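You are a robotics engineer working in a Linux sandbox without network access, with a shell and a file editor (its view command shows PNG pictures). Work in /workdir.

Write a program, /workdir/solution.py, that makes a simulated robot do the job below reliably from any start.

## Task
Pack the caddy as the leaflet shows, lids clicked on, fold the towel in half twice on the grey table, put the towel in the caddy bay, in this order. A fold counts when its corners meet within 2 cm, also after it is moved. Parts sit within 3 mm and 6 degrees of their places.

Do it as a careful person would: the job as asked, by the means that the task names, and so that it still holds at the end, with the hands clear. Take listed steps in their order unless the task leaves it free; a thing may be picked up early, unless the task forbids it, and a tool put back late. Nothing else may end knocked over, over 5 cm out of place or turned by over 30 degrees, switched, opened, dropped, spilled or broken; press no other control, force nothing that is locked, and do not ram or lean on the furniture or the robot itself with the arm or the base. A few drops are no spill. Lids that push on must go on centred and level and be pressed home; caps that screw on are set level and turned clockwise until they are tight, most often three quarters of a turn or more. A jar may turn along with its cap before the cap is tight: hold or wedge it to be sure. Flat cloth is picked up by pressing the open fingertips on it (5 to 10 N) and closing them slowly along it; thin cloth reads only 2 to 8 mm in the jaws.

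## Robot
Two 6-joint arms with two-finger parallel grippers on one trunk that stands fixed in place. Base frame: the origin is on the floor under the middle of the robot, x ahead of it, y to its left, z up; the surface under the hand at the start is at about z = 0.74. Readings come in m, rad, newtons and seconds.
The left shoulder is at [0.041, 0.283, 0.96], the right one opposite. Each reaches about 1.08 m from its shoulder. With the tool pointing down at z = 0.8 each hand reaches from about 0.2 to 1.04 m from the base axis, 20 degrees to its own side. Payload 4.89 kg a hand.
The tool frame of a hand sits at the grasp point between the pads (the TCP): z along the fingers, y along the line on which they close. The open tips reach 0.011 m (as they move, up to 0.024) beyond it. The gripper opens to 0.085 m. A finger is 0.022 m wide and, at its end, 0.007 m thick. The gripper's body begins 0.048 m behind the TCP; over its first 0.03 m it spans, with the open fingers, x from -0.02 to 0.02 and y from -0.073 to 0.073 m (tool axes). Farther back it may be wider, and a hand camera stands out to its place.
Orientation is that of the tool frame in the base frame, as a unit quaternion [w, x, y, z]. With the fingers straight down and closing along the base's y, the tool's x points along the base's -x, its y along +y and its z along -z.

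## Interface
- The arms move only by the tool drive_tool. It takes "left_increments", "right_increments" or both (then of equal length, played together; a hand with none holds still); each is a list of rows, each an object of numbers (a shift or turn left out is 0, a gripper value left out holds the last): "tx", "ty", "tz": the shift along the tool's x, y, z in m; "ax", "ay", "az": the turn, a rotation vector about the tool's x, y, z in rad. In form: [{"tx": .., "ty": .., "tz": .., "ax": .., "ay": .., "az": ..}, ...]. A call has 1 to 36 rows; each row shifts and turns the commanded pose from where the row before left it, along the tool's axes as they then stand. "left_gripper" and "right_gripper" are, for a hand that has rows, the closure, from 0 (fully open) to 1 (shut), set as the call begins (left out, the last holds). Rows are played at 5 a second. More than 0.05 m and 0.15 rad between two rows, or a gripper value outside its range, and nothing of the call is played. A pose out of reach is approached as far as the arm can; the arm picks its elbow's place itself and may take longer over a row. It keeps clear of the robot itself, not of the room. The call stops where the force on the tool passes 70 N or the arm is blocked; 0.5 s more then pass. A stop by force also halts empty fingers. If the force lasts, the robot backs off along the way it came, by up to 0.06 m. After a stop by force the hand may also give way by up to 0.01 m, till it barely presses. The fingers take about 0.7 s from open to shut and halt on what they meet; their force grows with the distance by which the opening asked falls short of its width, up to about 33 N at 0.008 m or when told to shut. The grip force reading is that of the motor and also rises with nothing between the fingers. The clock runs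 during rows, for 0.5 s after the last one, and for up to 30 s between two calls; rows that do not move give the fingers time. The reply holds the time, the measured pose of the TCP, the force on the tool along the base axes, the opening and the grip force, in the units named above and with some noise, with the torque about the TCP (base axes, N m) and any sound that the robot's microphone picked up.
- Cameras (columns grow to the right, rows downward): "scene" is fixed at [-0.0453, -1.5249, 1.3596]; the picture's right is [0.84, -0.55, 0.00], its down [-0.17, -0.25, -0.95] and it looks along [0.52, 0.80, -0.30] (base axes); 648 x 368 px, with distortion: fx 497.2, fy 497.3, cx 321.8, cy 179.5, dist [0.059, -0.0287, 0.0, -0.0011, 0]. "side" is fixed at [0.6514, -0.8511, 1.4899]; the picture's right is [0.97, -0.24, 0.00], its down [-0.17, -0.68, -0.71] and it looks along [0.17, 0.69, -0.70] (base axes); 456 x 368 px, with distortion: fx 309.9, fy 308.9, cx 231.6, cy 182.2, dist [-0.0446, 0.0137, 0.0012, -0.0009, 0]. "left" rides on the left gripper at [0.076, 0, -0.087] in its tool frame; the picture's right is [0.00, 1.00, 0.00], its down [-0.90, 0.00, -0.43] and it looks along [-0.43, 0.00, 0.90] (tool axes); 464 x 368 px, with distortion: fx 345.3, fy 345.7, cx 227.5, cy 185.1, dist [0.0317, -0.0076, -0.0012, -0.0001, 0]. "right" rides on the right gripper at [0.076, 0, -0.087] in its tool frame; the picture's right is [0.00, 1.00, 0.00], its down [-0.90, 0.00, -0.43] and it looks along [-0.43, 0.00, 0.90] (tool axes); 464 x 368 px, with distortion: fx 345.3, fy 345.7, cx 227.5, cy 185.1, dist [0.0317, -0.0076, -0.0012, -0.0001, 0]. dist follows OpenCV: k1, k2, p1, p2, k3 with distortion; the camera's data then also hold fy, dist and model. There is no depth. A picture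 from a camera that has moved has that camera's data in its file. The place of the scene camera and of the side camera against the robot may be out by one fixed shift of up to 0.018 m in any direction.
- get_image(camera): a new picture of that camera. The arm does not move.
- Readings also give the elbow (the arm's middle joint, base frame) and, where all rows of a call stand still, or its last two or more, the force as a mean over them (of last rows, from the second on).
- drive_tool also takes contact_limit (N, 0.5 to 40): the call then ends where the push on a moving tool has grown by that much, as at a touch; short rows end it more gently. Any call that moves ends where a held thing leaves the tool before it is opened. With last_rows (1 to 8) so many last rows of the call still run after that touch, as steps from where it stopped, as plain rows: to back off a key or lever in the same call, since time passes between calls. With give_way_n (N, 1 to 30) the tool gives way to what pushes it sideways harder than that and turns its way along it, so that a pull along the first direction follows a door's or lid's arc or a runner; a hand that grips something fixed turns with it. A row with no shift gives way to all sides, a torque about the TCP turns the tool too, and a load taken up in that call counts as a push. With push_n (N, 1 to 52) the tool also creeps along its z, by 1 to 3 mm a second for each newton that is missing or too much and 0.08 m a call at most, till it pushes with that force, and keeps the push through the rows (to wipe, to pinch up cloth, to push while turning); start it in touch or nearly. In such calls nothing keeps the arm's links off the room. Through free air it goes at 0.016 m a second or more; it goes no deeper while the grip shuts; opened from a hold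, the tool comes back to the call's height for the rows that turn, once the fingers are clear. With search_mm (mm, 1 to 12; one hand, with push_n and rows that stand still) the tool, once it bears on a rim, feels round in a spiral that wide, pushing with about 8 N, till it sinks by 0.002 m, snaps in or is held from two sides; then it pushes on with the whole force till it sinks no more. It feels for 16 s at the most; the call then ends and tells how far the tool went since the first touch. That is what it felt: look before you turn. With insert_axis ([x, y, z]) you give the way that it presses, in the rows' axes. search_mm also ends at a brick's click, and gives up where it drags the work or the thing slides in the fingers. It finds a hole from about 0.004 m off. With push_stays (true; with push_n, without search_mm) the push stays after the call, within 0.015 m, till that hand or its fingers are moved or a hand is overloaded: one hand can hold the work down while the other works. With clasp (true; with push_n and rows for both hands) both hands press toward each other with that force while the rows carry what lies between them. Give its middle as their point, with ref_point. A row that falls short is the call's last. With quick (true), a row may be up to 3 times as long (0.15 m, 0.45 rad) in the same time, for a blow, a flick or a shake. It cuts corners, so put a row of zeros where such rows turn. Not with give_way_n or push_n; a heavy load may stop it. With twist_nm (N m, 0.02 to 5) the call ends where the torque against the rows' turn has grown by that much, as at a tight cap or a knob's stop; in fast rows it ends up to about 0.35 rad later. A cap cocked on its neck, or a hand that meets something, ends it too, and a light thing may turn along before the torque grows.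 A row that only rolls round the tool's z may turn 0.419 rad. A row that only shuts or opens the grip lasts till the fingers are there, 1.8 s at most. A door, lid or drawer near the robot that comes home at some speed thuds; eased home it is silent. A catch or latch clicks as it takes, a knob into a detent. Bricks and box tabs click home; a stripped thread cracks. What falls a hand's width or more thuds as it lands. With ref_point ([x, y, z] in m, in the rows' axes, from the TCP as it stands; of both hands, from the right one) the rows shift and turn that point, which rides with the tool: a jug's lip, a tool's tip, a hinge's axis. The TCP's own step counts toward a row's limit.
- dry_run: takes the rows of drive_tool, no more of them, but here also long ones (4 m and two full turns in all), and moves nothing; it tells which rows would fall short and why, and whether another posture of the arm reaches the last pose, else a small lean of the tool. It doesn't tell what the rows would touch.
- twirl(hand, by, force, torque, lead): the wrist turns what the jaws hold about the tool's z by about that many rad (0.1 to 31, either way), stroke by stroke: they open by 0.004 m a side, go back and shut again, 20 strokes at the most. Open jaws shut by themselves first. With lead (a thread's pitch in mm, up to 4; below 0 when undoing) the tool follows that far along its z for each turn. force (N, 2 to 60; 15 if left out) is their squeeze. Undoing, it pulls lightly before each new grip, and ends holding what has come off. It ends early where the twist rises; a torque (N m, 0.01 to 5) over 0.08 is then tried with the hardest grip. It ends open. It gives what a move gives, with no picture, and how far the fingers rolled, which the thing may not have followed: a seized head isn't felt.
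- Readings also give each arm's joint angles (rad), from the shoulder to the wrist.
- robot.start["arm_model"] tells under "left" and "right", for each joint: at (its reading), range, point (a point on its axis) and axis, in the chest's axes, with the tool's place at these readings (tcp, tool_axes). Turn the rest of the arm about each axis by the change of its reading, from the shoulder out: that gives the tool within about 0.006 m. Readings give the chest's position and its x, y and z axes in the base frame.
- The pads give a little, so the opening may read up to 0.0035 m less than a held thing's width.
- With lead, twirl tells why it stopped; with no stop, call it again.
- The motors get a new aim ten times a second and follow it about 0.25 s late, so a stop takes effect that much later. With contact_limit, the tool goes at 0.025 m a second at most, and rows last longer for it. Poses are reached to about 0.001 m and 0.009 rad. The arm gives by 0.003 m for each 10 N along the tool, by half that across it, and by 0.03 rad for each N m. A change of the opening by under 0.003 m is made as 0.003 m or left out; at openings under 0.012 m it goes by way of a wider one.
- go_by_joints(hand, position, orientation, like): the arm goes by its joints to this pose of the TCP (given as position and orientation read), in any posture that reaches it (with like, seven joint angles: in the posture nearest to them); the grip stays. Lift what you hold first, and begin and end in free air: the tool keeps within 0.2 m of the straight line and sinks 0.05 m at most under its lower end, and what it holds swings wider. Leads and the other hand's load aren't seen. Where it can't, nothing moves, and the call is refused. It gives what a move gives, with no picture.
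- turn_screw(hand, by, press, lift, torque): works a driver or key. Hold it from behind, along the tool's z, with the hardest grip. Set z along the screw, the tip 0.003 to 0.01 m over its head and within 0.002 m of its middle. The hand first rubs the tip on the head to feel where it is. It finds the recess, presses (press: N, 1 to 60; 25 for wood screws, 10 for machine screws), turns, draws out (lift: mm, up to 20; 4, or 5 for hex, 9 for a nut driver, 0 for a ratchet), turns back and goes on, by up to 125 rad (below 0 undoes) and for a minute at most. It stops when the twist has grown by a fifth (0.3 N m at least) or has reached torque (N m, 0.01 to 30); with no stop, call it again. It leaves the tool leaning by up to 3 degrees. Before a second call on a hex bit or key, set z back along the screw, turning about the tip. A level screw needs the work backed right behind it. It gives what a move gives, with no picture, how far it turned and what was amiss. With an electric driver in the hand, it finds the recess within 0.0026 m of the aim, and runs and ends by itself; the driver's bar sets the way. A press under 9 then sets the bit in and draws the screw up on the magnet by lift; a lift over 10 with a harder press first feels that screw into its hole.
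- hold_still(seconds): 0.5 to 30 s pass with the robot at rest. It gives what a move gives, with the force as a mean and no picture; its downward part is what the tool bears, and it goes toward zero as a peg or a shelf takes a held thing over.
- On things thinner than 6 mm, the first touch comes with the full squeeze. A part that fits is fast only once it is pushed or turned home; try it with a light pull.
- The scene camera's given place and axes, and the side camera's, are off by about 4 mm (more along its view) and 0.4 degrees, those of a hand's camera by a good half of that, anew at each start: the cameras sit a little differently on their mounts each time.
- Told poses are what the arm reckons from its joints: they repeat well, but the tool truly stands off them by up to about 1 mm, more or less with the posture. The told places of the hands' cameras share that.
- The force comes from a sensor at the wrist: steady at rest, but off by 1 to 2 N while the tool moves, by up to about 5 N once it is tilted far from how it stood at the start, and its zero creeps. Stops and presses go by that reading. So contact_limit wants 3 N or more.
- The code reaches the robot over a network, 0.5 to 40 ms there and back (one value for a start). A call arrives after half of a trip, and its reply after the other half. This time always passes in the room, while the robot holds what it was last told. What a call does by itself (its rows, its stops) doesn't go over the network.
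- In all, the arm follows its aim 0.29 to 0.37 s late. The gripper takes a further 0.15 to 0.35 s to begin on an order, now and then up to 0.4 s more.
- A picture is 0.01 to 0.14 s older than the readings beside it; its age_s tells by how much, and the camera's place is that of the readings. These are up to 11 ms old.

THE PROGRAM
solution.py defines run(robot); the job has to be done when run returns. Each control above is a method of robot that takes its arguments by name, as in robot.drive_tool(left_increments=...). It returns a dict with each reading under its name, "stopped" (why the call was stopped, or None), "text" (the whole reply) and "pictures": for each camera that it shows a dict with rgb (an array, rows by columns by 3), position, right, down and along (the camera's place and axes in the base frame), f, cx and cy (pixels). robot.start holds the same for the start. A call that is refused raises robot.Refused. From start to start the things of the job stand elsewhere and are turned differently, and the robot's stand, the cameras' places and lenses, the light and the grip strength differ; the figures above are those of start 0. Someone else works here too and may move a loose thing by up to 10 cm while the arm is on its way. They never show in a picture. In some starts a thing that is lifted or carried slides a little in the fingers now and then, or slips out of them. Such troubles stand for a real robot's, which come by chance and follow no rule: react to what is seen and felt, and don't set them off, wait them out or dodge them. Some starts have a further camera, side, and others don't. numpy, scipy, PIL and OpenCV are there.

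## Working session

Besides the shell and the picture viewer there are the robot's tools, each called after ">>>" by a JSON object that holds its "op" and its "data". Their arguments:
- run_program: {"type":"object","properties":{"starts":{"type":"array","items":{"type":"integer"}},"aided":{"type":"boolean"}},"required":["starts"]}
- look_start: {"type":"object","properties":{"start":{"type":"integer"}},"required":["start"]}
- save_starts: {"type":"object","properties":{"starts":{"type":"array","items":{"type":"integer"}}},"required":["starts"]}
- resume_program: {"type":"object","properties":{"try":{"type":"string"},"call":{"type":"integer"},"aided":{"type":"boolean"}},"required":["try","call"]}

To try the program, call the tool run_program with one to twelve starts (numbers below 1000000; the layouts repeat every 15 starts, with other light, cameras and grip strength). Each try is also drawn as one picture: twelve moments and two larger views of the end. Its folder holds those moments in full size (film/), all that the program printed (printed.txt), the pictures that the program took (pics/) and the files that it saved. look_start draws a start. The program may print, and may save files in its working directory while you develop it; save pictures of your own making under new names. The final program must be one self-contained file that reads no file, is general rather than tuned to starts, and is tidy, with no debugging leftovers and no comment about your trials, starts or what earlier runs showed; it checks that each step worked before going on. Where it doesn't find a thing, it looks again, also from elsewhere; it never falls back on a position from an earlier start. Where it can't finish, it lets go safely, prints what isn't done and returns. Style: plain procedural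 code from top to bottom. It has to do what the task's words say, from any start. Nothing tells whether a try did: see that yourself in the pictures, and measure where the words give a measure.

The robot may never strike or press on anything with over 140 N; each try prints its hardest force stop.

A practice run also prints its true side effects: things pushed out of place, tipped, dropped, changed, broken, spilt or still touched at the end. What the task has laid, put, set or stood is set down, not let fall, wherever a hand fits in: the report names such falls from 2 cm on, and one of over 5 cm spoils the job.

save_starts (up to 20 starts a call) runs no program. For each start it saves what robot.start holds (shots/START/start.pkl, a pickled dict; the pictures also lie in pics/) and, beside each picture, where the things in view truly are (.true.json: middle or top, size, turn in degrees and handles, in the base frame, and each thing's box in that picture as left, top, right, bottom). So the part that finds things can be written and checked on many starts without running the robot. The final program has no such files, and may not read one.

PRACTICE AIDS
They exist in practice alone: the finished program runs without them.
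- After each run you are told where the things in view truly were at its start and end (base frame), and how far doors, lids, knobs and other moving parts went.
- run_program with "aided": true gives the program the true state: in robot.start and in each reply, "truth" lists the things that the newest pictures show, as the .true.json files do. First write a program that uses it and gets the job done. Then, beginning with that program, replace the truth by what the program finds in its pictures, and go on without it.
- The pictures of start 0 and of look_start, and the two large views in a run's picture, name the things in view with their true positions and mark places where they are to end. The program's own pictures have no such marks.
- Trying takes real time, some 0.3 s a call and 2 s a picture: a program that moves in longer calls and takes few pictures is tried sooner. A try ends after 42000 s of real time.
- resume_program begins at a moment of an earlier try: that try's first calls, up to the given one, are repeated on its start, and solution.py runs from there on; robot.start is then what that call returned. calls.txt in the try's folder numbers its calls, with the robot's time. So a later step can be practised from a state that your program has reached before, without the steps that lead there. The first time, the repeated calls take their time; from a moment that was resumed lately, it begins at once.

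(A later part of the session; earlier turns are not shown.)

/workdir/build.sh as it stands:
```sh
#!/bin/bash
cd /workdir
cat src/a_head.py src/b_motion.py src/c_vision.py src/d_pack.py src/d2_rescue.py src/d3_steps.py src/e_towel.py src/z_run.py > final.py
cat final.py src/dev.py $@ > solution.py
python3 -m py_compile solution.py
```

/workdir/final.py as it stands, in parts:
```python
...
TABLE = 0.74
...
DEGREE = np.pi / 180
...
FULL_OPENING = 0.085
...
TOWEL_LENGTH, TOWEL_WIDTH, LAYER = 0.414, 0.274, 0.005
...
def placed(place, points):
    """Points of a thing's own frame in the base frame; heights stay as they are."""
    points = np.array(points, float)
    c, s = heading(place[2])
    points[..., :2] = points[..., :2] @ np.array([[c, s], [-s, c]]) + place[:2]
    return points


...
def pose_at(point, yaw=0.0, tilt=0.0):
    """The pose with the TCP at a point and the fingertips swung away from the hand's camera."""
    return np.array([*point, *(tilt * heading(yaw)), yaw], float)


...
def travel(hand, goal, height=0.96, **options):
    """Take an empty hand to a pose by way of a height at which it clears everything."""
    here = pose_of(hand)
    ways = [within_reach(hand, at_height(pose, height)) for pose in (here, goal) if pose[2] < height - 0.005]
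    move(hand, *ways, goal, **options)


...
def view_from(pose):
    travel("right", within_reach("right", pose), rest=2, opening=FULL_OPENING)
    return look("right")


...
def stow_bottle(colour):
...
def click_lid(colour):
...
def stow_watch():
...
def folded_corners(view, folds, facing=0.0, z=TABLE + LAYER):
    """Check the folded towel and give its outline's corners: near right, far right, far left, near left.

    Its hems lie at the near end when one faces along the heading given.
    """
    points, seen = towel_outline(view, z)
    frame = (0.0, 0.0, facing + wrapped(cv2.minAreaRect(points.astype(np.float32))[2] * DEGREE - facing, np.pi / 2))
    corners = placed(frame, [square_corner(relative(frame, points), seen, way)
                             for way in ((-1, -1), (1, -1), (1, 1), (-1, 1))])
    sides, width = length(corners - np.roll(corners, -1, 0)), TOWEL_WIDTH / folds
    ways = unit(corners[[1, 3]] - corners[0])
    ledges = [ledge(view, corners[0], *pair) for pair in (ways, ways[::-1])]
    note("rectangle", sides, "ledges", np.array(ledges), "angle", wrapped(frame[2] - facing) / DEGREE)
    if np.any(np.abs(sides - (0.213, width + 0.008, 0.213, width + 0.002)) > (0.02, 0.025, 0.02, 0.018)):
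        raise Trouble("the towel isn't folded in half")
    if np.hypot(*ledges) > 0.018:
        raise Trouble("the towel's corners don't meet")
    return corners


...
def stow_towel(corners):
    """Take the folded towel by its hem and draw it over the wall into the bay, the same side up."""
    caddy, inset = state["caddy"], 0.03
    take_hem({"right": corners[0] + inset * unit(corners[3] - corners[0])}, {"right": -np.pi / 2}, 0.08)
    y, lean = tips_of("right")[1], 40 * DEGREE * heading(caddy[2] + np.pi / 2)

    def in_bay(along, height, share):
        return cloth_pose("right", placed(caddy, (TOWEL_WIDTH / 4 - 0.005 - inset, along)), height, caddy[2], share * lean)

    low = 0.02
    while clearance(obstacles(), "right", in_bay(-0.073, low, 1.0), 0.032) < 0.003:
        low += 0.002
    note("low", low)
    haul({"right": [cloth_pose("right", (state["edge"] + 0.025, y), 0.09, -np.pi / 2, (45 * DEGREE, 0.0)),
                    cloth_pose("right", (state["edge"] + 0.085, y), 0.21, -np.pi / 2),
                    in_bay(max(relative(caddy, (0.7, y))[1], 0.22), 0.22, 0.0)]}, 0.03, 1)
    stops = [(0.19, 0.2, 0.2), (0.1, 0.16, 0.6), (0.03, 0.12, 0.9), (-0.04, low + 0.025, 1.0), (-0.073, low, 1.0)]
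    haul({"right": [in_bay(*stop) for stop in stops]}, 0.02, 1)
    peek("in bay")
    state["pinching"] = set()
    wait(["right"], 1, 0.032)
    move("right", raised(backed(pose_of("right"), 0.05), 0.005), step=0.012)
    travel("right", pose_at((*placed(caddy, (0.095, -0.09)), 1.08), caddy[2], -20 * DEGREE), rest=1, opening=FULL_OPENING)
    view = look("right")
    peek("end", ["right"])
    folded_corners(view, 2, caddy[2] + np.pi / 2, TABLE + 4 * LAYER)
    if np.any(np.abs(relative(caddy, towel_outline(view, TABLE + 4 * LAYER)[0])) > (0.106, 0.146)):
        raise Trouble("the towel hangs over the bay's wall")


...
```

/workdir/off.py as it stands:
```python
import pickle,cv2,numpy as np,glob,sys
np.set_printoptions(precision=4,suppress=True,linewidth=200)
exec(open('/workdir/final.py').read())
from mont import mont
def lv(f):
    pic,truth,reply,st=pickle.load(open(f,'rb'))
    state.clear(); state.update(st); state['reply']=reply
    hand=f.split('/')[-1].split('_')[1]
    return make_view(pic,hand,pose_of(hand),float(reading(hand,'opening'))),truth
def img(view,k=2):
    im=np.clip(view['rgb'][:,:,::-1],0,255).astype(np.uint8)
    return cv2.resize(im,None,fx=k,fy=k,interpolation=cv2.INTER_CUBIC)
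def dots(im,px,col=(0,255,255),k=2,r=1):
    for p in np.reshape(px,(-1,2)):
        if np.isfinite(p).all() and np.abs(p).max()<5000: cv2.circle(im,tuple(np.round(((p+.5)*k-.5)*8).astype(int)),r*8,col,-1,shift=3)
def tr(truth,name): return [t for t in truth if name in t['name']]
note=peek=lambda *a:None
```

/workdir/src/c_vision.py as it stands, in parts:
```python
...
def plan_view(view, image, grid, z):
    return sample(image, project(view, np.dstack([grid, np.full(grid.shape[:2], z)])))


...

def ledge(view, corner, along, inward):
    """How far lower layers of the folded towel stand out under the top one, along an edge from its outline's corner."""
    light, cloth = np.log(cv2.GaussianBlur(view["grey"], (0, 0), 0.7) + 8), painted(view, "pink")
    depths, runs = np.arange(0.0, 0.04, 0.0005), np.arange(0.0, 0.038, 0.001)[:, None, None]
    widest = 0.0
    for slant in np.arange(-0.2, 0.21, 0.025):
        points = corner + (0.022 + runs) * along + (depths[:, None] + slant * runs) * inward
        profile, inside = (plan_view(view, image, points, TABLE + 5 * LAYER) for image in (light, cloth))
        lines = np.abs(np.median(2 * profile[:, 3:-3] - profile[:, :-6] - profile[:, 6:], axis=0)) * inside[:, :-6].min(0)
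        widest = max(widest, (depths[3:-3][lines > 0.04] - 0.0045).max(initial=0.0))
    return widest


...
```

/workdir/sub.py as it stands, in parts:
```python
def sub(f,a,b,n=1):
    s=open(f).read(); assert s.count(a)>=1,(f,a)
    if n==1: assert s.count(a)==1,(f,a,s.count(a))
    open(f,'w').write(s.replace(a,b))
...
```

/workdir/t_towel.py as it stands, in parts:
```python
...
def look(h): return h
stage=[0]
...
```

```bash
cd /workdir && cat src/d2_rescue.py src/d3_steps.py; cat t_j.py t_q.py t_towel.py
```

```text
# ---------------------------------------------------------------- finding what has fallen

def ridges_of(kind):
    """Points along the edges of a thing's hull, each with the normals of the two faces that meet there."""
    hull, ridges = ConvexHull(corners_of(kind)), []
    spacing = np.ptp(hull.points, axis=0).max() / 6
    for face, (corners, neighbours) in enumerate(zip(hull.simplices, hull.neighbors)):
        for k, other in enumerate(neighbours):
            normals = hull.equations[[face, other], :3]
            if face < other and normals[0] @ normals[1] < 0.999:
                a, b = hull.points[np.delete(corners, k)]
                count = int(length(b - a) / spacing + 0.6)
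                ridges += [(a + (b - a) * (step + 0.5) / count, *normals) for step in range(count)]
    return np.moveaxis(np.array(ridges), 1, 0)


def looks_like(view, thing):
    """The masks of what surely has a thing's colour, and of what may have it."""
    if thing[1] in COLOURS:
        return painted(view, thing[1]), painted(view, thing[1], True)
    _, saturation, value = cv2.split(view["hsv"])
    plain = (saturation < 0.25) & (view["clear"] > 0)
    light = value / np.percentile(value[plain], 60)
    if thing == DIVIDER:
        return plain & (light > 1.2), plain & (light > 0.45)
    return plain & (light < 0.6), (light < 0.92) & (painted(view, "blue") == 0)


def past_known(view):
    """The view without the bottles and dividers that are known to stand in it."""
    divider = corners_of("divider") * (1.04, 1.8, 1.03) + (0.0, 0.0, CADDY_FLOOR + DIVIDER_HEIGHT / 2)
    return past(past_bottles(view), [placed(place, divider) for place in state["racked"] + filled_slots()])


def outline_match(views, ridges, lies, blur):
    """For each lie, the share of the outline that has the thing's colour inside and another one outside."""
    points, *normals = ridges
    scores, counts = np.zeros((2, len(lies)))
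    for view in views:
        eyes = ((camera(view)[0] - lies[:, :3, 3])[:, None] @ lies[:, :3, :3])[:, 0]
        first, second = (eyes @ normal.T - (points * normal).sum(1) for normal in normals)
        which, ridge = np.nonzero(first * second < 0)
        outward = unit(normals[0][ridge] * np.abs(second[which, ridge, None]) + normals[1][ridge] * np.abs(first[which, ridge, None]))
        sides = []
        for way in (-blur, blur):
            spots = np.einsum("nij,nj->ni", lies[which, :3, :3], points[ridge] + way * outward) + lies[which, :3, 3]
            columns, rows = np.clip(project(view, spots) + 0.5, 0, np.subtract(view["size"], 1)).astype(int).T
            sides.append(view["looks"][rows, columns])
        inner, outer = sides
        match = inner[:, 3] * np.maximum(np.tanh(length(inner[:, :3] - outer[:, :3]) / 0.3) * (1 - 0.3 * outer[:, 3]), 0.1)
        shown = inner[:, 4] * outer[:, 4]
        scores += np.bincount(which, match * shown + 0.03 * (1 - shown), len(lies))
        counts += np.bincount(which, shown + 0.1 * (1 - shown), len(lies))
    return scores / counts


def likely_middles(views, thing, around, reach, random):
    """Points around a spot of the table, drawn where the views agree on a thing's colour and nothing known stands."""
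    grid = table_grid(0.008).reshape(-1, 2)
    grid = grid[(length(grid - around[:2]) < reach) & ~under_leaflet(grid) & (grid[:, 0] > state["edge"])]
    blocks = obstacles(thing)
    tops = np.where(beside(blocks, grid) < 0.045, blocks[:, 6], TABLE).max(1)
    tops += corners_of(thing[0]).max() + 0.005
    points = np.concatenate([np.c_[grid, np.full(len(grid), z)][z < tops] for z in TABLE + np.arange(0.002, 0.2, 0.01)])
    points = points[np.all((beside(blocks, points) > 0.006) | (points[:, 2:] > blocks[:, 6]), axis=1)]
    votes, shown = np.zeros((2, len(points)))
    for view in views:
        columns, rows = np.clip(project(view, points), 0, np.subtract(view["size"], 1)).astype(int).T
        pixels = np.moveaxis(np.indices(view["size"]), 0, -1).swapaxes(0, 1)
        clear = view["clear"] * ~under_leaflet(on_level(view, pixels, TABLE), 0.004)
        near = disc_mean(looks_like(view, thing)[0] * clear, 12)
        votes += (np.minimum(6 * near, 0.9 + 0.1 * near) * clear)[rows, columns]
        shown += clear[rows, columns]
    weights = (votes / (shown + 0.7)) ** 12 + 1e-30
    return random.choice(points, 30000, p=weights / weights.sum())


def top_signs(views, thing, lie):
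    """How plainly the views show what marks a thing's top: a spout, a display or two bevelled corners."""
    if thing[0] == "bottle":
        return 0.0
    marks = {"lid": [(0.0, 0.0, 0.011)], "divider": [(-0.027, 0.0, 0.033), (0.027, 0.0, 0.033)],
             "stopwatch": [(DISPLAY_X + x, y, 0.01) for x in (-0.006, 0.006) for y in (-0.01, 0.0, 0.01)]}[thing[0]]
    signs = 0.0
    for view in views:
        facing = unit(camera(view)[0] - lie[:3, 3]) @ lie[:3, :3]
        looks = sample(view["looks"], project(view, lying_points(lie, np.array([(0.0, 0.0, 0.0), *marks]))))
        if thing == DIVIDER:
            signs += abs(facing[1]) * (np.minimum(length(looks[1:, :3] - looks[0, :3]), 0.4) - 0.2) @ looks[1:, 4]
        elif facing[2] > 0.2:
            signs += 0.6 - looks[1:, 3].mean()
    return signs


def best_lie(views, thing, around, reach):
    """Search for the lie whose outline fits the views best; gives it and how well it fits."""
    random, ridges = np.random.default_rng(0), ridges_of(thing[0])
    views = [past_known(view) for view in views]
    for view in views:
        colours = np.log(cv2.GaussianBlur(view["rgb"], (0, 0), 0.8) + 8)
        view["looks"] = np.dstack([colours, looks_like(view, thing)[1], view["clear"]]).astype(np.float32)

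    def scores_of(lies, blur):
        free = (lies[:, 2, :3] @ corners_of(thing[0]).T).min(1) + lies[:, 2, 3] > TABLE - 0.002 - blur
        return free * np.concatenate([outline_match(views, ridges, part, blur) for part in np.array_split(lies, len(lies) // 1000 + 1)])

    middles = likely_middles(views, thing, around, reach, random)
    lies = lie_of(Rotation.from_quat(random.normal(size=(len(middles), 4))).as_matrix(), middles)
    scores = scores_of(lies, 0.007)
    for count, blur in ((400, 0.006), (150, 0.0045), (60, 0.003), (20, 0.002), (6, 0.0015), (3, 0.0012)):
        lies = lies[np.argsort(-scores)[:count]]
        if count <= 20:
            lies = np.array([max(lie, lie @ UPSIDE_DOWN, key=lambda way: top_signs(views, thing, way)) for lie in lies])
        tries = max(10, 1200 // count)
        for _ in range(5):
            trials = np.repeat(lies, tries, 0)
            sizes = blur * (np.arange(len(trials)) % tries > 0)[:, None] * random.uniform(0.2, 1.0, (len(trials), 1))
            turns, shifts = random.normal(size=(2, len(trials), 3)) * sizes
            trials = lie_of(Rotation.from_rotvec(35 * turns).as_matrix() @ trials[:, :3, :3], trials[:, :3, 3] + shifts)
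            table = scores_of(trials, blur).reshape(count, tries)
            lies, scores = trials[np.arange(count) * tries + table.argmax(1)], table.max(1)
    return lies[np.argmax(scores)], scores.max()


def at_rest(thing, lie):
    """A lie put flat or on the ground if it nearly is, and for a round thing with its y axis level."""
    lie, corners = lie.copy(), corners_of(thing[0])
    thin = np.argmin(corners.max(0))
    if thing[0] != "bottle" and lie[2, 3] < ground(lie[:, 3]) + corners[:, thin].max() + 0.006:
        lie[:3, :3] = Rotation.align_vectors((0.0, 0.0, lie[2, thin]), lie[:3, thin])[0].as_matrix() @ lie[:3, :3]
    elif thing[0] in ("bottle", "lid"):
        lie[:3, 1] = unit(np.cross((0.0, 0.0, 1.0), lie[:3, 2]))
        lie[:3, 0] = np.cross(lie[:3, 1], lie[:3, 2])
    gap = lying_points(lie, corners)[:, 2].min() - ground(lie[:, 3])
    lie[2, 3] -= gap * (gap < 0.006)
    return lie


def seen_upright(views, thing, lie):
    """The place of a bottle or the stopwatch if it is also seen to stand as usual about where its lie is."""
    places = []
    if thing[0] == "bottle":
        places = [find_round(views, *thing)]
    elif thing == WATCH and lie[2, 3] < ground(lie[:, 3]) + WATCH_HEIGHT:
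        places = [find_watch(view, ground(lie[:, 3])) for view in views[1::2]]
    return next((place for place in places if place is not None and length(place[:2] - lie[:2, 3]) < 0.008), None)


def find_fallen(thing):
    """How a thing lies, seen from five sides: where it was lost, or else where the lookouts show it."""
    point = state["fallen"].setdefault(thing, state["loose"].get(thing))
    state["loose"].pop(thing, None)
    make_way("right")
    for _ in range(4):
        if point is None:
            reach = {"divider": 0.2, "stopwatch": 0.35}.get(thing[0], 1.0)
            point = best_lie([view_from(pose) for pose in lookouts()[1:5]], thing, slot(0.0), reach)[0][:3, 3]
        sides = [tips_at((*point[:2], TABLE + 0.03), yaw * DEGREE, tilt * DEGREE, FULL_OPENING)
                 for yaw, tilt in ((-90, 20), (-60, -10), (0, 22), (60, -10), (90, 20))]
        views = [view_from(backed(pose, 0.21)) for pose in sides]
        lie, score = best_lie(views, thing, point, 0.12)
        place = seen_upright(views, thing, lie)
        if place is not None:
            return upright_lie(thing, place)
        note("lie", thing, round(score, 2), lie[:3, 3], "axes", lie[:3, 2], lie[:3, 1])
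        if score > 0.54 and length(lie[:2, 3] - point[:2]) < 0.05:
            state["fallen"][thing] = lie[:3, 3]
            return at_rest(thing, lie)
        point = lie[:3, 3] if score > 0.54 else None
    state["fallen"][thing] = None
    raise Trouble(f"can't find the {name_of(thing)}")


# ---------------------------------------------------------------- picking up what has fallen

def holds_on(kind):
    """Where the fingers can close on a thing: a point, a line and a width in its own frame, and the tips' depth."""
    x, y, z = np.eye(3)
    around = [np.array([*heading(angle * DEGREE), 0.0]) for angle in range(10, 180, 20)]
    if kind == "bottle":
        heights = ((0.066, NECK), (0.038, 0.056), (0.015, 0.052), (-0.015, 0.056), (-0.05, 0.056))
        return [(height * z, line, width, 0.008) for height, width in heights for line in around]
    if kind == "lid":
        return [(0 * z, line, LID_WIDTH, depth) for line in around for depth in (0.009, 0.004)]
    if kind == "stopwatch":
        holds = [(0.008 * x, y, WATCH_WIDTH), (0 * x, z, WATCH_HEIGHT), (0 * x, x, WATCH_LENGTH)]
        return [(*hold, depth) for hold in holds for depth in (0.007, 0.002)]
    return [((DIVIDER_HEIGHT / 2 - DIVIDER_GRIP) * z, y, 0.003, 0.0), (0 * z, y, 0.003, -0.016), (0 * z, y, 0.003, -0.026),
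            (-0.005 * z, x, 0.063, 0.0015), (0 * z, z, DIVIDER_HEIGHT, 0.0015)]


def grasps_on(thing, lie):
    """The poses, openings and widths that grip a lying thing with the fingers off the ground and the palm off it."""
    half = np.abs(corners_of(thing[0])).max(0)
    for point, line, width, depth in holds_on(thing[0]):
        opening, first = min(width + 0.014, FULL_OPENING), unit(np.cross(line, (0.0, 0.0, 1.0) if line[2] == 0 else (1.0, 0.0, 0.0)))
        ways = Rotation.from_rotvec(np.outer(np.arange(0, 360, 10) * DEGREE, line)).apply(first)
        for way in ways[(ways @ lie[2, :3] < 0.1) & (ways @ point < 0.008 * (length(point) < 0.01) + 1e-6)]:
            for closing in (line, -line):
                axes = lie[:3, :3] @ np.array([np.cross(closing, way), closing, way]).T
                pose = pose_from(lying_points(lie, point + (depth - tip_reach(width)) * way), axes)
                balls = hand_balls(width)
                points = pose[:3] + balls[:, :3] @ axes.T
                apart = length(np.maximum(np.abs((points - lie[:3, 3]) @ lie[:3, :3]) - half, 0.0)) - balls[:, 3]
                sunk = 0.0035 - off_table(points[-8:] - (0, 0, ground(pose) - TABLE)).min()
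                if apart[:6].min() > 0 and sunk < 0.0025:
                    yield raised(pose, max(sunk, 0.0)), opening, width


def fits_slot(hand, grip, width):
    """Whether a divider can go into the row in this grip."""
    tips = lying_points(np.linalg.inv(grip), np.array([0.0, 0.0, tip_reach(width)]))
    return (hand == "right" and width < 0.01 and length(tips - (0.0, 0.0, DIVIDER_HEIGHT / 2 - DIVIDER_GRIP)) < 0.0005
            and -11 * DEGREE < tilt_in(grip) < 41 * DEGREE)


def free_grasps(thing, grasps):
    """Those grasps for which a hand has the reach and the room, each with that hand and what it has to spare."""
    blocks = obstacles(thing)
    for pose, opening, width in grasps:
        for hand in ["right"] if thing == DIVIDER else HANDS:
            spare = min(spare_reach(hand, way) for way in (pose, backed(pose, 0.045), raised(pose, 0.05)))
            if spare > 0.005 and abs(pose[5]) < 170 * DEGREE:
                room = min(clearance(blocks, hand, backed(pose, back), opening) for back in (0.0, 0.025, 0.05))
                if room > 0.0005:
                    yield hand, pose, opening, width, spare, room


def plan_rescue(thing, lie):
    """The hand, pose, opening and width of the free grasp that brings a fallen thing nearest to upright, or None."""
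    plans = []
    for hand, pose, opening, width, spare, room in free_grasps(thing, grasps_on(thing, lie)):
        grip, tilt = in_tool(pose, lie), length(pose[3:5])
        direct = thing == DIVIDER and fits_slot(hand, grip, width)
        if direct or tilt < 70 * DEGREE:
            low, off = lowering(thing, grip, opening)
            topples = max(0.0, off - (3 if thing[0] == "bottle" else 45) * DEGREE)
            turns = abs(tilt_in(grip)) - 4.0 if direct else off + 4 * topples + length(low[3:5])
            cost = (turns + tilt + 0.25 * abs(pose[5] - outward_yaw(hand, pose)) + 0.2 * (hand == "left")
                    + 40 * max(0.0, 0.016 - spare) + 80 * max(0.0, 0.01 - room) + 0.5 * (width > 0.0635)
                    + 30 * (thing[0] != "bottle") * (grip[2, 3] - tip_reach(width))
                    + sum(length(pose - failed) < 0.3 for failed in state["failed"]))
            plans.append((cost, hand, pose, opening, width))
    return min(plans, key=lambda plan: plan[0])[1:] if plans else None


def plan_drag(thing, lie):
    """The shortest free way along the ground to where a thing can be gripped; else a way toward open space."""
    blocks, corners = obstacles(thing), lying_points(lie, corners_of(thing[0]))
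    grasps = [grasp for grasp in grasps_on(thing, lie) if length(grasp[0][3:5]) < 25 * DEGREE]
    grasps, ways = grasps[::len(grasps) // 16 + 1], []
    for far, angle in product((0.02, 0.04, 0.06, 0.09, 0.12), range(0, 360, 20)):
        shift = np.array([*(far * heading(angle * DEGREE)), 0.0])
        gaps = np.array([beside(blocks, corners + share * shift).min(1) for share in np.linspace(0.0, 1.0, 9)])
        if gaps[1:].min() > min(gaps[0].min(), 0.0) - 0.002 and (corners + shift)[:, 0].min() > state["edge"]:
            rooms = [grasp[-1] for grasp in free_grasps(thing, [(shifted(pose, shift), *rest) for pose, *rest in grasps])]
            if max(rooms, default=0.0) > 0.005:
                return shift
            ways.append((np.minimum(gaps[-1], 0.03).mean() - 0.1 * abs(lie[0, 3] + shift[0] - 0.78), shift))
    return max(ways, key=lambda way: way[0], default=(0.0, np.array([-0.02, 0.0, 0.0])))[1]


def drag(thing, lie):
    """Slide a thing that can't be gripped where it lies, with the shut fingers on its top."""
    blocks, shift, hand = obstacles(thing), plan_drag(thing, lie), "right" if lie[1, 3] < 0.1 else "left"
    poses = [cloth_pose(hand, lie[:, 3], lie[2, 3] - TABLE, yaw * DEGREE, opening=0.0) for yaw in range(-90, 91, 30)]
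    pose = max(poses, key=lambda pose: min(clearance(blocks, hand, shifted(raised(pose, 0.01), way), 0.0)
                                           for way in (0 * shift, shift)))
    make_way(hand)
    travel(hand, raised(pose, 0.08), opening=0.0, rest=3)
    if feel(hand, raised(pose, -0.004), 4.0):
        follow({hand: [shifted(pose_of(hand), shift)]}, step=0.005, push_n=4)
        state["fallen"][thing] = lie[:3, 3] + shift


def seize(thing, lie, plan):
    hand, grasp, opening, width = plan
    note("seize", plan, "off", lowering(thing, in_tool(grasp, lie), opening))
    make_way(hand)
    state["failed"].append(grasp)
    travel(hand, backed(grasp, 0.045), opening=opening, rest=1)
    take_hold(hand, thing, lie, grasp, opening, width)
    state["failed"].clear()


def stand_up(thing):
    """Find a bottle, a lid or the stopwatch, however it lies, and see to it that it stands upright."""
    for _ in range(5):
        lie = find_fallen(thing)
        if lie[2, 2] > np.cos(8 * DEGREE) and lie[2, 3] < ground(lie[:, 3]) + MIDDLE[thing[0]] + 0.005:
            del state["fallen"][thing]
            state["loose"][thing] = np.array([*lie[:2, 3], bearing(lie[:, 0]) * (thing == WATCH)])
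            return
        plan = plan_rescue(thing, lie)
        if plan:
            seize(thing, lie, plan)
            put_down()
        else:
            drag(thing, lie)
    raise Trouble(f"can't stand the {name_of(thing)} up")


def straightened(lie):
    """A leaning divider's lie once the fingers have swung it toward plumb about its upper edge."""
    corners, normal = lying_points(lie, corners_of("divider")), lie[:3, 1]
    top = corners[corners[:, 2] > corners[:, 2].max() - 0.01].mean(0)
    turn = Rotation.from_rotvec(np.clip(np.arcsin(normal[2]), -0.4, 0.4) * unit(np.cross((0.0, 0.0, 1.0), normal)))
    return lie_of(turn.as_matrix() @ lie[:3, :3], top + turn.apply(lie[:3, 3] - top))


def recover_divider():
    """Take a stray divider so that it can go into the row; False if those in the rack have to go first."""
    if not state["loose"]:
        locate([])
    for _ in range(6):
        lie = find_fallen(DIVIDER)
        plan = plan_rescue(DIVIDER, lie)
        if not plan and abs(lie[2, 1]) < 0.7:
            lie = straightened(lie)
            plan = plan_rescue(DIVIDER, lie)
        if plan:
            seize(DIVIDER, lie, plan)
            if fits_slot(*(state["held"][key] for key in ("hand", "grip", "width"))):
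                return True
            put_down()
        elif state["racked"]:
            return False
        else:
            drag(DIVIDER, lie)
    raise Trouble("can't get a good grip on a stray divider")


# ---------------------------------------------------------------- packing

def insert_divider(y):
    """Fill the slot at this y of the caddy's row."""
    state["racked"] = racked_dividers()
    if len(state["racked"] + state["filled"]) < 3 and DIVIDER not in state["fallen"]:
        state["rack"] = search_for("rack", find_rack)
        state["racked"] = racked_dividers()
    while True:
        stray = len(state["racked"] + state["filled"]) < 3 and recover_divider()
        if stray or pick_divider(state["racked"].pop(0)):
            break
    if stray:
        carry(holding_divider(slot(y), 0.088))
    move("right", holding_divider(slot(y), 0.088), holding_divider(slot(y), 0.072), step=0.025, rest=1)
    track_caddy(look("right"))
    if (lower_divider(slot(y), ROW_TOP) > 0.0015 or stray) and not press_divider(slot(y)):
        state["fallen"][DIVIDER] = slot(y)
        raise Trouble("the divider doesn't go home")
    state["filled"].append(y)


def stow_next(things):
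    """Stow one of the things: one that has fallen, or else the one that is easiest to grasp."""
    things = [thing for thing in things if thing not in state["stowed"]]
    fallen = [thing for thing in things if thing in state["fallen"]]
    seen = [] if fallen or not things else locate(things)
    if things and not seen:
        seen = (fallen or things)[:1]
        stand_up(seen[0])
    if seen:
        kind, colour = min(seen, key=lambda thing: plan_grasp(thing)[0])
        stow_watch() if kind == "stopwatch" else {"bottle": stow_bottle, "lid": click_lid}[kind](colour)


def let_go():
    """Put whatever a hand holds down in a safe place."""
    held = state["held"]
    try:
        if held and "groove" in held:
            move("right", at_height(pose_of("right"), holding_divider(held["groove"], 0.088)[2]),
                 within_reach("right", holding_divider(held["groove"], 0.088), 0.004), step=0.025)
            lower_divider(held["groove"], RACK_TOP)
        elif held and held["thing"] in state["stowed"]:
            release()
        elif held:
            put_down()
    except Trouble:
        if state["held"]:
            feel(held["hand"], at_height(pose_of(held["hand"]), TABLE + 0.02), 4.0)
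            release()
            state["fallen"][held["thing"]] = tips_of(held["hand"])


def attempt(step, *arguments, tries=5):
    for _ in range(tries):
        try:
            return step(*arguments)
        except Trouble as trouble:
            print("Trying again:", trouble)
            let_go()
            travel("left", overview_pose("left"))
            refind_caddy()
    raise Trouble("gave up after several tries")


def pack():
    move_hands({hand: [at_height(pose_of(hand), 1.1), overview_pose(hand)] for hand in HANDS},
               openings={hand: FULL_OPENING for hand in HANDS})
    state["caddy"] = search_for("caddy", find_caddy)
    attempt(calibrate)
    behind = pose_at((*placed(state["caddy"], (0.12, 0.02)), 1.05), 0.0, 15 * DEGREE)
    state["rack"] = search_for("rack", find_rack, [behind])
    reading_pose = pose_at((*placed(state["rack"], (-0.08, -0.06)), 1.03), 0.0, 30 * DEGREE)
    state["order"] = search_for("plan on the leaflet", read_leaflet,
                                [reading_pose, shifted(reading_pose, (0.04, -0.06, 0.0))])
    state["leaflet"] = search_for("leaflet", find_leaflet, [reading_pose, behind])
    for y in (-PITCH, 0.0, PITCH):
        attempt(insert_divider, y)
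    state["racked"] = []
    for things in [BOTTLES] * 4 + [LIDS] * 4:
        attempt(stow_next, things)
    attempt(centre_bottles)
    attempt(stow_next, [WATCH])


exec(open('off.py').read())
note=lambda *a:print('   ',*a,end='')
for s in sys.argv[1:]:
    d=f'runs/{s[:3]}_start{s[4:]}/'; S=sorted(glob.glob(d+'*survey.pkl'))
    for pat,args in(('fold1.png',(1,)),('fold2.png',(2,)),('stow_towel.pkl',None)):
      for st in sorted(glob.glob(d+'*'+pat)):
        v,t=lv(st if args is None else [f for f in S if f<st][-1]); print(s,pat[:5],end='')
        try: folded_corners(v,*(args or (2,state['caddy'][2]+np.pi/2,TABLE+.02))); print()
        except Trouble as e: print(' ',e)
import re,sys,glob,numpy as np
for d in sys.argv[1:]:
  for f in sorted(glob.glob(f'runs/{d}*/log.txt')):
    L=open(f).read().split('\n'); on=False; out=[]
    for l in L:
        if 'PEEK fold1' in l and 'not seen' not in l:
            c=np.array(eval(re.search(r'\[\[.*?\]\]',l).group(0))); 
            up=[0,1] if c[:2,2].sum()>c[2:,2].sum() else [3,2]
            if length:=0: pass
            ul,ur=sorted(up,key=lambda k:-c[k,1]); order=[3-ur,ur,ul,3-ul]; on=True; out.append(f.split('/')[1])
        if not on: continue
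        if 'rectangle' in l and len(out)<3: pass
        m=re.search(r'PEEK (.*?) (\[\[.*?\]\]).*tips (.*)',l)
        if m and m.group(1) in('fold1','clasped','over','opened','fold2','end'):
            c=np.array(eval(m.group(2)))[order]; t=eval(m.group(3)); tag=m.group(1)
            if tag=='fold1': out.append('f1 dR %d dL %d'%(c[1,1]-c[0,1],c[2,1]-c[3,1])); n=0
            elif tag=='clasped' and n==0: out.append('| clasp 3rd %d top %d'%(c[2,1]-t[0][1],c[3,1]-t[0][1])); n=1
            elif tag=='over': out.append('| over tip %d u%s'%(c[0,1]-t[0][1],(c[0,1]-c[1:,1]).tolist()))
            elif tag in('opened','fold2'): out.append('| %s u%s'%(tag[:2],(c[0,1]-c[1:,1]).tolist())+(' v%s'%(c[0,0]-c[1:,0]).tolist() if tag=='fold2' else ''))
            elif tag=='end': out.append('| end u%s v%s'%((c[1:,0]-c[0,0]).tolist(),(c[0,1]-c[1:,1]).tolist())); print(' '.join(out).replace(', ',',')); out=[]; on=False
exec(open('/workdir/fake.py').read())
peek=lambda *t:None
def poly(c):
    c=np.array(c,float); p=loop(c,0.001); return p,np.ones(len(p),bool)
def look(h): return h
stage=[0]
def find_towel(view,cell): return None if view=='right' else np.array(state['tw']['own_corners'])[:,:2]
def edge_near(hand,point,way,aside): return np.array(point)
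def towel_outline(view,z=0):
    f=sys._getframe(1).f_code.co_name; y=state['middle']
    if f=='trail': return poly([(.82,y+.38),(.66,y+.16),(.69,y-.07),(.84,y+.11)])
    if f=='first_fold' or f=='<listcomp>': return poly([(.576,y-.137),(.78,y-.137),(.78,y+.137),(.576,y+.137)])
    if f=='lay_triangle':
        h=tips_of('left')[:2]; return poly([h,h+(-.21,-.12),h+(-.02,-.42)])
    stage[0]+=not(stage[0]==6 and f=='survey')
    A=np.array(state['tw']['own_corners'])[3,:2]; n=.572
    return poly([None,[A,A+(.02,-.2),A+(.3,-.2),A+(.25,.0)],[(n+.02,y-.137),(n+.414,y-.137),(n+.414,y+.137),(n,y+.137)],[(n+.02,y-.137),(n+.414,y-.137),(n+.414,y+.137),(n+.02,y+.137)],[(n,y-.137),(n+.414,y-.137),(n+.414,y+.137),(n,y+.137)],[(n,y-.137),(n+.21,y-.137),(n+.21,y+.137),(n,y+.137)],
       [(n,y-.137),(n+.21,y-.137),(n+.21,y),(n,y)],placed(state['caddy'],[(-.075,-.105),(.065,-.105),(.065,.105),(-.075,.105)])][stage[0]])
def q4(h,p):
    last,mid,first=wrist_joints(h,p); o=first-PAN_AXIS[h]; d=length(o); fw=unit(o*[1,1,0])
    a=np.arctan2(length(o[:2]),o[2]); q1=a-np.arccos(np.clip((.4277**2+d*d-.392**2)/(2*.4277*d),-1,1)); q3=np.pi-np.arccos(np.clip((.4277**2+.392**2-d*d)/(2*.4277*.392),-1,1))
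    z=tool_axes(p)[:,2]; return q1+q3+np.arctan2(z@fw,-z[2])
print('model check',q4('right',backed(np.array([.552,-.06,.7313,70*DEGREE,0,np.pi/2]),tip_reach(0))),4.33)
for s in (0,9,11,4,7,2,5,14):
    layout(s); state['stowed']={(k,c) for k in('bottle','lid') for c in COLOURS}; state['loose']={}
    state['pinching']=set(); state['edge']=.595; stage[0]=0; BAYS=[[9,9]]*(s+(s%15+6)%15%6==0 or s)+[state['bay0']] if 0 else [[9,9]]*[1,2,4,5][s%4]+[state['bay0']]; LOG.clear(); do_towel()
    B=obstacles(); B=B[B[:,6]!=TABLE+.05]
    room=min((clearance(B,h,p,0.03),h,tuple(p.round(3).tolist())) for h,p,_ in LOG[40:] if p[1]<state['middle']-.05 and p[0]>.65 and p[2]>.8)
    print(s,round(state['middle'],3),round(state['robot'].t),'max q4',round(max(q4(h,p) for h,p,_ in LOG),2),stage,room)
```

```bash
cd /workdir && cat sub.py && cat > e7.py <<'EOF'
from sub import *
sub(C,'def ledge(view, corner, along, inward):','def ledge(view, z, corner, along, inward):')
sub(C,'plan_view(view, image, points, TABLE + 5 * LAYER)','plan_view(view, image, points, z)')
sub(T,'ledge(view, corners[0], *pair)','ledge(view, z, corners[0], *pair)')
sub(T,'(0.213, width + 0.008, 0.213, width + 0.002)) > (0.02, 0.025, 0.02, 0.018))','(0.213, width + 0.008, 0.213, width - 0.007)) > (0.02, 0.025, 0.02, 0.03))')
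EOF
python3 e7.py && ./build.sh && ls runs | tail -40 | tr '\n' ' ' && python3 t_j.py $(ls runs | grep '^02[01]' | sed 's/start//') 2>&1 | cut -c1-190
```

```text
def sub(f,a,b,n=1):
    s=open(f).read(); assert s.count(a)>=1,(f,a)
    if n==1: assert s.count(a)==1,(f,a,s.count(a))
    open(f,'w').write(s.replace(a,b))
def between(f,a,b,new):
    s=open(f).read(); i=s.index(a); j=s.index(b,i+1) if b else len(s); open(f,'w').write(s[:i]+new+s[j:])
A,B,C,P,R,S,T,Z=['src/%s.py'%n for n in('a_head','b_motion','c_vision','d_pack','d2_rescue','d3_steps','e_towel','z_run')]
016_start58 016_start59 017_start60 017_start61 017_start62 017_start63 017_start64 017_start65 017_start66 017_start67 017_start68 017_start69 017_start70 017_start71 018_start63 019_start72 019_start73 019_start74 019_start75 019_start76 019_start77 019_start78 019_start79 019_start80 019_start81 019_start82 019_start83 020_start0 021_start84 021_start85 021_start86 021_start87 021_start88 021_start89 021_start90 021_start91 021_start92 021_start93 021_start94 021_start95 021_84 fold1    rectangle [0.2118 0.2853 0.2102 0.2898] ledges [0.0055 0.    ] angle 1.5074292421340956
021_85 fold1    rectangle [0.2075 0.2842 0.2098 0.2855] ledges [0.0005 0.002 ] angle -2.2740936279296715
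021_85 fold2    rectangle [0.2223 0.1494 0.2242 0.1477] ledges [0.0005 0.01  ] angle -0.8813934326171984
021_85 stow_    rectangle [0.2109 0.139  0.2049 0.1326] ledges [0.003  0.0075] angle -13.103166684670168
021_86 fold1    rectangle [0.208  0.2827 0.21   0.282 ] ledges [0.0015 0.    ] angle -0.2367477416992172
021_86 fold2    rectangle [0.2163 0.1527 0.2198 0.1503] ledges [0.0105 0.0005] angle -2.290611267089836
021_86 stow_    rectangle [0.2128 0.1418 0.2123 0.1342] ledges [0.0125 0.002 ] angle -12.754774586519796
021_87 fold1    rectangle [0.2109 0.2841 0.2128 0.2856] ledges [0.0055 0.    ] angle 0.8986854553222657
021_87 fold2    rectangle [0.2243 0.152  0.2226 0.1485] ledges [0.0055 0.008 ] angle -1.5481567382812342
021_87 stow_    rectangle [0.2125 0.1411 0.2118 0.137 ] ledges [0.0105 0.0005] angle -12.712743224937126
021_88 fold1    rectangle [0.2121 0.2829 0.2092 0.2861] ledges [0.    0.007] angle -0.8848114013671837
021_88 fold2    rectangle [0.2158 0.1476 0.2225 0.147 ] ledges [0.005 0.004] angle -5.93741607666017
021_88 stow_    rectangle [0.2088 0.1302 0.2155 0.1057] ledges [0.0155 0.    ] angle -10.320278308961981
021_91 fold1    rectangle [0.2086 0.2833 0.2112 0.2859] ledges [0.0045 0.0005] angle 0.8780291676521403
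021_91 fold2    rectangle [0.2181 0.1454 0.2234 0.1461] ledges [0.013 0.   ] angle -2.5448074340820463
021_91 stow_    rectangle [0.2193 0.1422 0.2175 0.1315] ledges [0.0245 0.003 ] angle -12.229366646740797  the towel's corners don't meet
021_92 fold1    rectangle [0.207 0.282 0.213 0.283] ledges [0.     0.0035] angle 0.0
021_92 fold2    rectangle [0.217  0.148  0.222  0.1507] ledges [0.012  0.0025] angle 0.0
021_92 stow_    rectangle [0.2162 0.1678 0.2605 0.1031] ledges [0.005 0.   ] angle -10.185673200700014  the towel isn't folded in half
021_93 fold1    rectangle [0.2071 0.283  0.2123 0.2821] ledges [0.0005 0.0035] angle -0.5026016235351495
021_93 fold2    rectangle [0.2203 0.1465 0.2243 0.1405] ledges [0.0025 0.0095] angle -2.4895629882812336
021_93 stow_    rectangle [0.2099 0.1404 0.2102 0.1319] ledges [0.0095 0.    ] angle -10.707313004453216
021_94 fold1    rectangle [0.2078 0.2795 0.209  0.2789] ledges [0. 0.] angle -0.2808761596679529
021_94 fold2    rectangle [0.2136 0.1531 0.2193 0.142 ] ledges [0.0035 0.011 ] angle 0.0
021_94 stow_    rectangle [0.2064 0.1383 0.2078 0.1216] ledges [0.0025 0.002 ] angle -9.573496408341844
021_95 fold1    rectangle [0.2083 0.2831 0.2115 0.2868] ledges [0.0055 0.0015] angle 1.1233017444610665
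021_95 fold2    rectangle [0.2222 0.1541 0.2233 0.1472] ledges [0.0135 0.    ] angle -1.49434661865233
021_95 stow_    rectangle [0.2142 0.1446 0.2163 0.1302] ledges [0.0185 0.    ] angle -10.55229815078237  the towel's corners don't meet
```

```bash
cd /workdir && python3 t_q.py 019 021; python3 t_towel.py 2>&1 | tail -12 | cut -c1-200
```

```text
019_start72 f1 dR 3 dL -1 | clasp 3rd 15 top 16 | over tip -27 u[-3,-14,-5] | op u[-3,-15,-1] | fo u[-2,-3,10] v[9,6,2] | end u[-1,3,3] v[3,-2,-3]
019_start78 f1 dR 4 dL 0 | clasp 3rd 19 top 18 | over tip -26 u[-5,-12,-4] | op u[-4,-12,0] | fo u[-4,-5,7] v[10,7,0] | end u[-7,-3,2] v[3,7,0]
019_start79 f1 dR 0 dL -1 | clasp 3rd 5 top 1 | over tip -13 u[-1,-14,-8] | op u[-1,-12,-6] | fo u[0,12,6] v[10,8,9] | end u[-3,12,-5] v[4,-4,-5]
019_start82 f1 dR 4 dL 1 | clasp 3rd 18 top 15 | over tip -25 u[-5,-13,-7] | op u[-4,-12,-1] | fo u[-5,-4,7] v[8,4,-3] | op u[-4,7,9] | end u[-6,9,0] v[4,-3,-10]
021_start85 f1 dR -11 dL -13 | clasp 3rd 9 top 22 | over tip -14 u[11,-11,11] | op u[12,2,15] | fo u[11,14,15] v[-10,-4,-7] | end u[8,11,9] v[-18,-10,-19]
021_start86 f1 dR 4 dL 4 | clasp 3rd 6 top 0 | over tip -19 u[-3,-16,-18] | op u[-3,0,-5] | fo u[-3,14,0] v[5,2,9] | end u[-8,15,-4] v[3,-3,-4]
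021_start87 f1 dR 4 dL 3 | clasp 3rd 18 top 11 | over tip -20 u[-4,-7,-7] | op u[-5,-9,-1] | fo u[-5,11,9] v[7,-2,1] | end u[-7,14,-3] v[4,-8,-5]
021_start88 f1 dR -7 dL -7 | clasp 3rd -4 top 1 | over tip -12 u[7,-21,-9] | op u[6,-19,-14] | fo u[8,5,-5] v[-5,8,5] | op u[5,5,-15] | end u[10,5,-11] v[-7,2,-3]
021_start91 f1 dR 11 dL 8 | clasp 3rd 8 top 4 | over tip -28 u[-10,-23,-24] | op u[-10,-8,-18] | fo u[-10,-2,-19] v[5,-4,14] | op u[-12,-2,-25] | end u[-13,-1,-30] v[-9,-31,-14]
021_start92 f1 dR 4 dL 5 | clasp 3rd 9 top 1 | over tip -18 u[-3,-12,-15] | op u[-3,1,-6] | fo u[-4,8,-7] v[2,-6,2] | end u[-3,19,2] v[1,-9,-215]
021_start93 f1 dR 3 dL 4 | clasp 3rd 15 top 8 | over tip -28 u[-3,-17,-16] | op u[-2,-11,-9] | fo u[-2,-5,-5] v[3,-1,-2] | end u[-6,-1,-14] v[0,-3,-4]
021_start94 f1 dR 2 dL 1 | clasp 3rd 8 top 5 | over tip -18 u[-2,-15,-11] | op u[-3,-6,3] | fo u[-3,1,10] v[7,11,-1] | end u[-5,9,8] v[0,6,-5]
021_start95 f1 dR 12 dL 14 | clasp 3rd 15 top -1 | over tip -33 u[-11,-21,-30] | op u[-12,-17,-26] | fo u[-12,-1,-17] v[9,5,22] | end u[-14,0,-26] v[0,-9,2]
model check 4.343047302853703 4.33
Traceback (most recent call last):
  File "/workdir/t_towel.py", line 26, in <module>
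    state['pinching']=set(); state['edge']=.595; stage[0]=0; BAYS=[[9,9]]*(s+(s%15+6)%15%6==0 or s)+[state['bay0']] if 0 else [[9,9]]*[1,2,4,5][s%4]+[state['bay0']]; LOG.clear(); do_towel()
                                                                                                                                                                                   ~~~~~~~~^^
  File "<string>", line 2297, in do_towel
  File "<string>", line 2194, in folded_corners
  File "<string>", line 790, in ledge
TypeError: string indices must be integers, not 'str'
```

```bash
cd /workdir && sed -i 's/^def look(h): return h/def look(h): return h\nledge=lambda *a:0.0/; s/(n+.02,y-.137),(n+.414,y-.137),(n+.414,y+.137),(n,y+.137)\]/(n+.02,y-.137),(n+.414,y-.137),(n+.414,y+.137),(n,y+.137)]/' t_towel.py && timeout 500 python3 t_towel.py 2>&1 | tail -22 | cut -c1-200; python3 -m pyflakes final.py 2>/dev/null | grep -v "note\|peek" | head
```

```text
model check 4.343047302853703 4.33
  out of reach right [ 0.815 -0.469  1.08  -0.347  0.036 -0.105] -0.010679406911357714 move
  out of reach right [ 0.815 -0.469  1.08  -0.347  0.036 -0.105] -0.010679406911357714 move
Traceback (most recent call last):
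  File "/workdir/t_towel.py", line 27, in <module>
    state['pinching']=set(); state['edge']=.595; stage[0]=0; BAYS=[[9,9]]*(s+(s%15+6)%15%6==0 or s)+[state['bay0']] if 0 else [[9,9]]*[1,2,4,5][s%4]+[state['bay0']]; LOG.clear(); do_towel()
                                                                                                                                                                                   ~~~~~~~~^^
  File "<string>", line 2300, in do_towel
  File "<string>", line 2263, in stow_towel
  File "/workdir/t_towel.py", line 18, in towel_outline
    return poly([None,[A,A+(.02,-.2),A+(.3,-.2),A+(.25,.0)],[(n+.02,y-.137),(n+.414,y-.137),(n+.414,y+.137),(n,y+.137)],[(n+.02,y-.137),(n+.414,y-.137),(n+.414,y+.137),(n+.02,y+.137)],[(n,y-.137),(n+.
                ~~~~~~~~~~~~~~~~~~~~~~~~~~~~~~~~~~~~~~~~~~~~~~~~~~~~~~~~~~~~~~~~~~~~~~~~~~~~~~~~~~~~~~~~~~~~~~~~~~~~~~~~~~~~~~~~~~~~~~~~~~~~~~~~~~~~~~~~~~~~~~~~~~~~~~~~~~~~~~~~~~~~~~~~~~~~~~~~~~~~~~~~
IndexError: list index out of range
```

```bash
cd /workdir && cat > e8.py <<'EOF'
from sub import *
sub(T,'''    travel("right", pose_at((*placed(caddy, (0.095, -0.09)), 1.08), caddy[2], -20 * DEGREE), rest=1, opening=FULL_OPENING)
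    view = look("right")
''','''    view = view_from(pose_at((*placed(caddy, (0.095, -0.09)), 1.06), caddy[2], -20 * DEGREE))
''')
sub(S,'''        stow_watch() if kind == "stopwatch" else {"bottle": stow_bottle, "lid": click_lid}[kind](colour)
''','''        if kind == "bottle":
            stow_bottle(colour)
        elif kind == "lid":
            click_lid(colour)
        else:
            stow_watch()
''')
sub('t_towel.py','][stage[0]])','][min(stage[0],7)])')
EOF
python3 e8.py && ./build.sh && timeout 550 python3 t_towel.py 2>&1 | tail -22 | cut -c1-200
```

```text
model check 4.343047302853703 4.33
0 0.02 198 max q4 4.48 [8] (np.float64(0.009792601434303555), 'right', (0.753, -0.468, 0.807, 0.073, 0.694, -0.105))
9 0.02 199 max q4 4.48 [8] (np.float64(0.00979260143430326), 'right', (0.751, -0.592, 0.807, -0.012, 0.698, 0.017))
11 0.076 199 max q4 4.63 [8] (np.float64(0.009792601434304863), 'right', (0.78, -0.401, 0.807, -0.024, 0.698, 0.035))
4 0.02 199 max q4 4.48 [8] (np.float64(0.0097926014343041), 'right', (0.77, -0.544, 0.807, 0.0, 0.698, 0.0))
7 0.02 199 max q4 4.48 [8] (np.float64(0.009792601434303971), 'right', (0.774, -0.455, 0.807, 0.0, 0.698, 0.0))
2 0.02 199 max q4 4.48 [8] (np.float64(0.00979260143430376), 'right', (0.764, -0.5, 0.807, 0.049, 0.696, -0.07))
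5 0.068 199 max q4 4.61 [8] (np.float64(0.009792601434302313), 'right', (0.774, -0.405, 0.807, 0.0, 0.698, 0.0))
14 0.074 199 max q4 4.63 [8] (np.float64(0.009792601434302441), 'right', (0.76, -0.403, 0.807, -0.024, 0.698, 0.035))
```

```bash
cd /workdir; cat t_cm.py; cat build.sh
```

```text
import glob,pickle,sys,numpy as np
for d in sorted(glob.glob('runs/%s_start*'%sys.argv[1])):
    last=None; lf=None
    for f in sorted(glob.glob(d+'/*.pkl'),key=lambda f:int(f.split('/')[-1].split('_')[0])):
        t=[x for x in pickle.load(open(f,'rb'))[1] or [] if x['name']=='training caddy']
        if not t: continue
        c=np.array([*t[0]['centre'][:2],t[0]['yaw']/1000])
        if last is not None and np.abs(c-last).max()>.0015: print(d[-2:],lf,'->',f.split('/')[-1],((c-last)*1000).round())
        last=c; lf=f.split('/')[-1]
#!/bin/bash
cd /workdir
cat src/a_head.py src/b_motion.py src/c_vision.py src/d_pack.py src/d2_rescue.py src/d3_steps.py src/e_towel.py src/z_run.py > final.py
cat final.py src/dev.py $@ > solution.py
python3 -m py_compile solution.py
```

```bash
cd /workdir && python3 t_cm.py 016 | head -20; ls runs/016_start48 | head -20; cat runs/016_start48/printed.txt | tail -30; sed -n 308,318p src/d_pack.py
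```

```text
48 045_right_insert_divider.pkl -> 055_right_racked_dividers.pkl [-2.  1.  0.]
49 049_right_insert_divider.pkl -> 059_right_racked_dividers.pkl [-2.  0.  0.]
56 027_right_insert_divider.pkl -> 034_right_racked_dividers.pkl [-2.  0.  0.]
58 029_right_insert_divider.pkl -> 039_right_racked_dividers.pkl [-2.  0.  0.]
58 047_right_insert_divider.pkl -> 055_right_racked_dividers.pkl [-1.  2.  0.]
58 341_right_stow_watch.pkl -> 350_right_stow_watch.pkl [0. 2. 0.]
003_right_search_for.pkl
005_right_calibrate.pkl
007_right_calibrate.pkl
009_right_calibrate.pkl
011_right_calibrate.pkl
013_right_calibrate.pkl
015_right_search_for.pkl
017_right_search_for.pkl
019_right_racked_dividers.pkl
021_right_pick_divider.pkl
028_right_insert_divider.pkl
038_right_racked_dividers.pkl
040_right_pick_divider.pkl
045_right_insert_divider.pkl
055_right_racked_dividers.pkl
057_right_pick_divider.pkl
063_right_insert_divider.pkl
069_left_locate.pkl
071_right_locate.pkl
073_right_locate.pkl
        opening, width = (0.066, WATCH_WIDTH) if across else (0.078, WATCH_LENGTH)
        ahead, z = 0.0, 0.003 + 0.011 * abs(np.sin(tilt)) if across or tilt else 0.0145
    return tips_at((*(point + ahead * heading(yaw)), ground(place) + z), yaw, tilt, width), opening, width


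def plan_grasp(thing):
    """The cost, hand, yaw and tilt of the best grasp on a thing, and whether it can go into the caddy so."""
    place, blocks, plans = state["loose"][thing], obstacles(thing), []
    for hand in HANDS:
        outward = outward_yaw(hand, place)
        if thing == WATCH:
```

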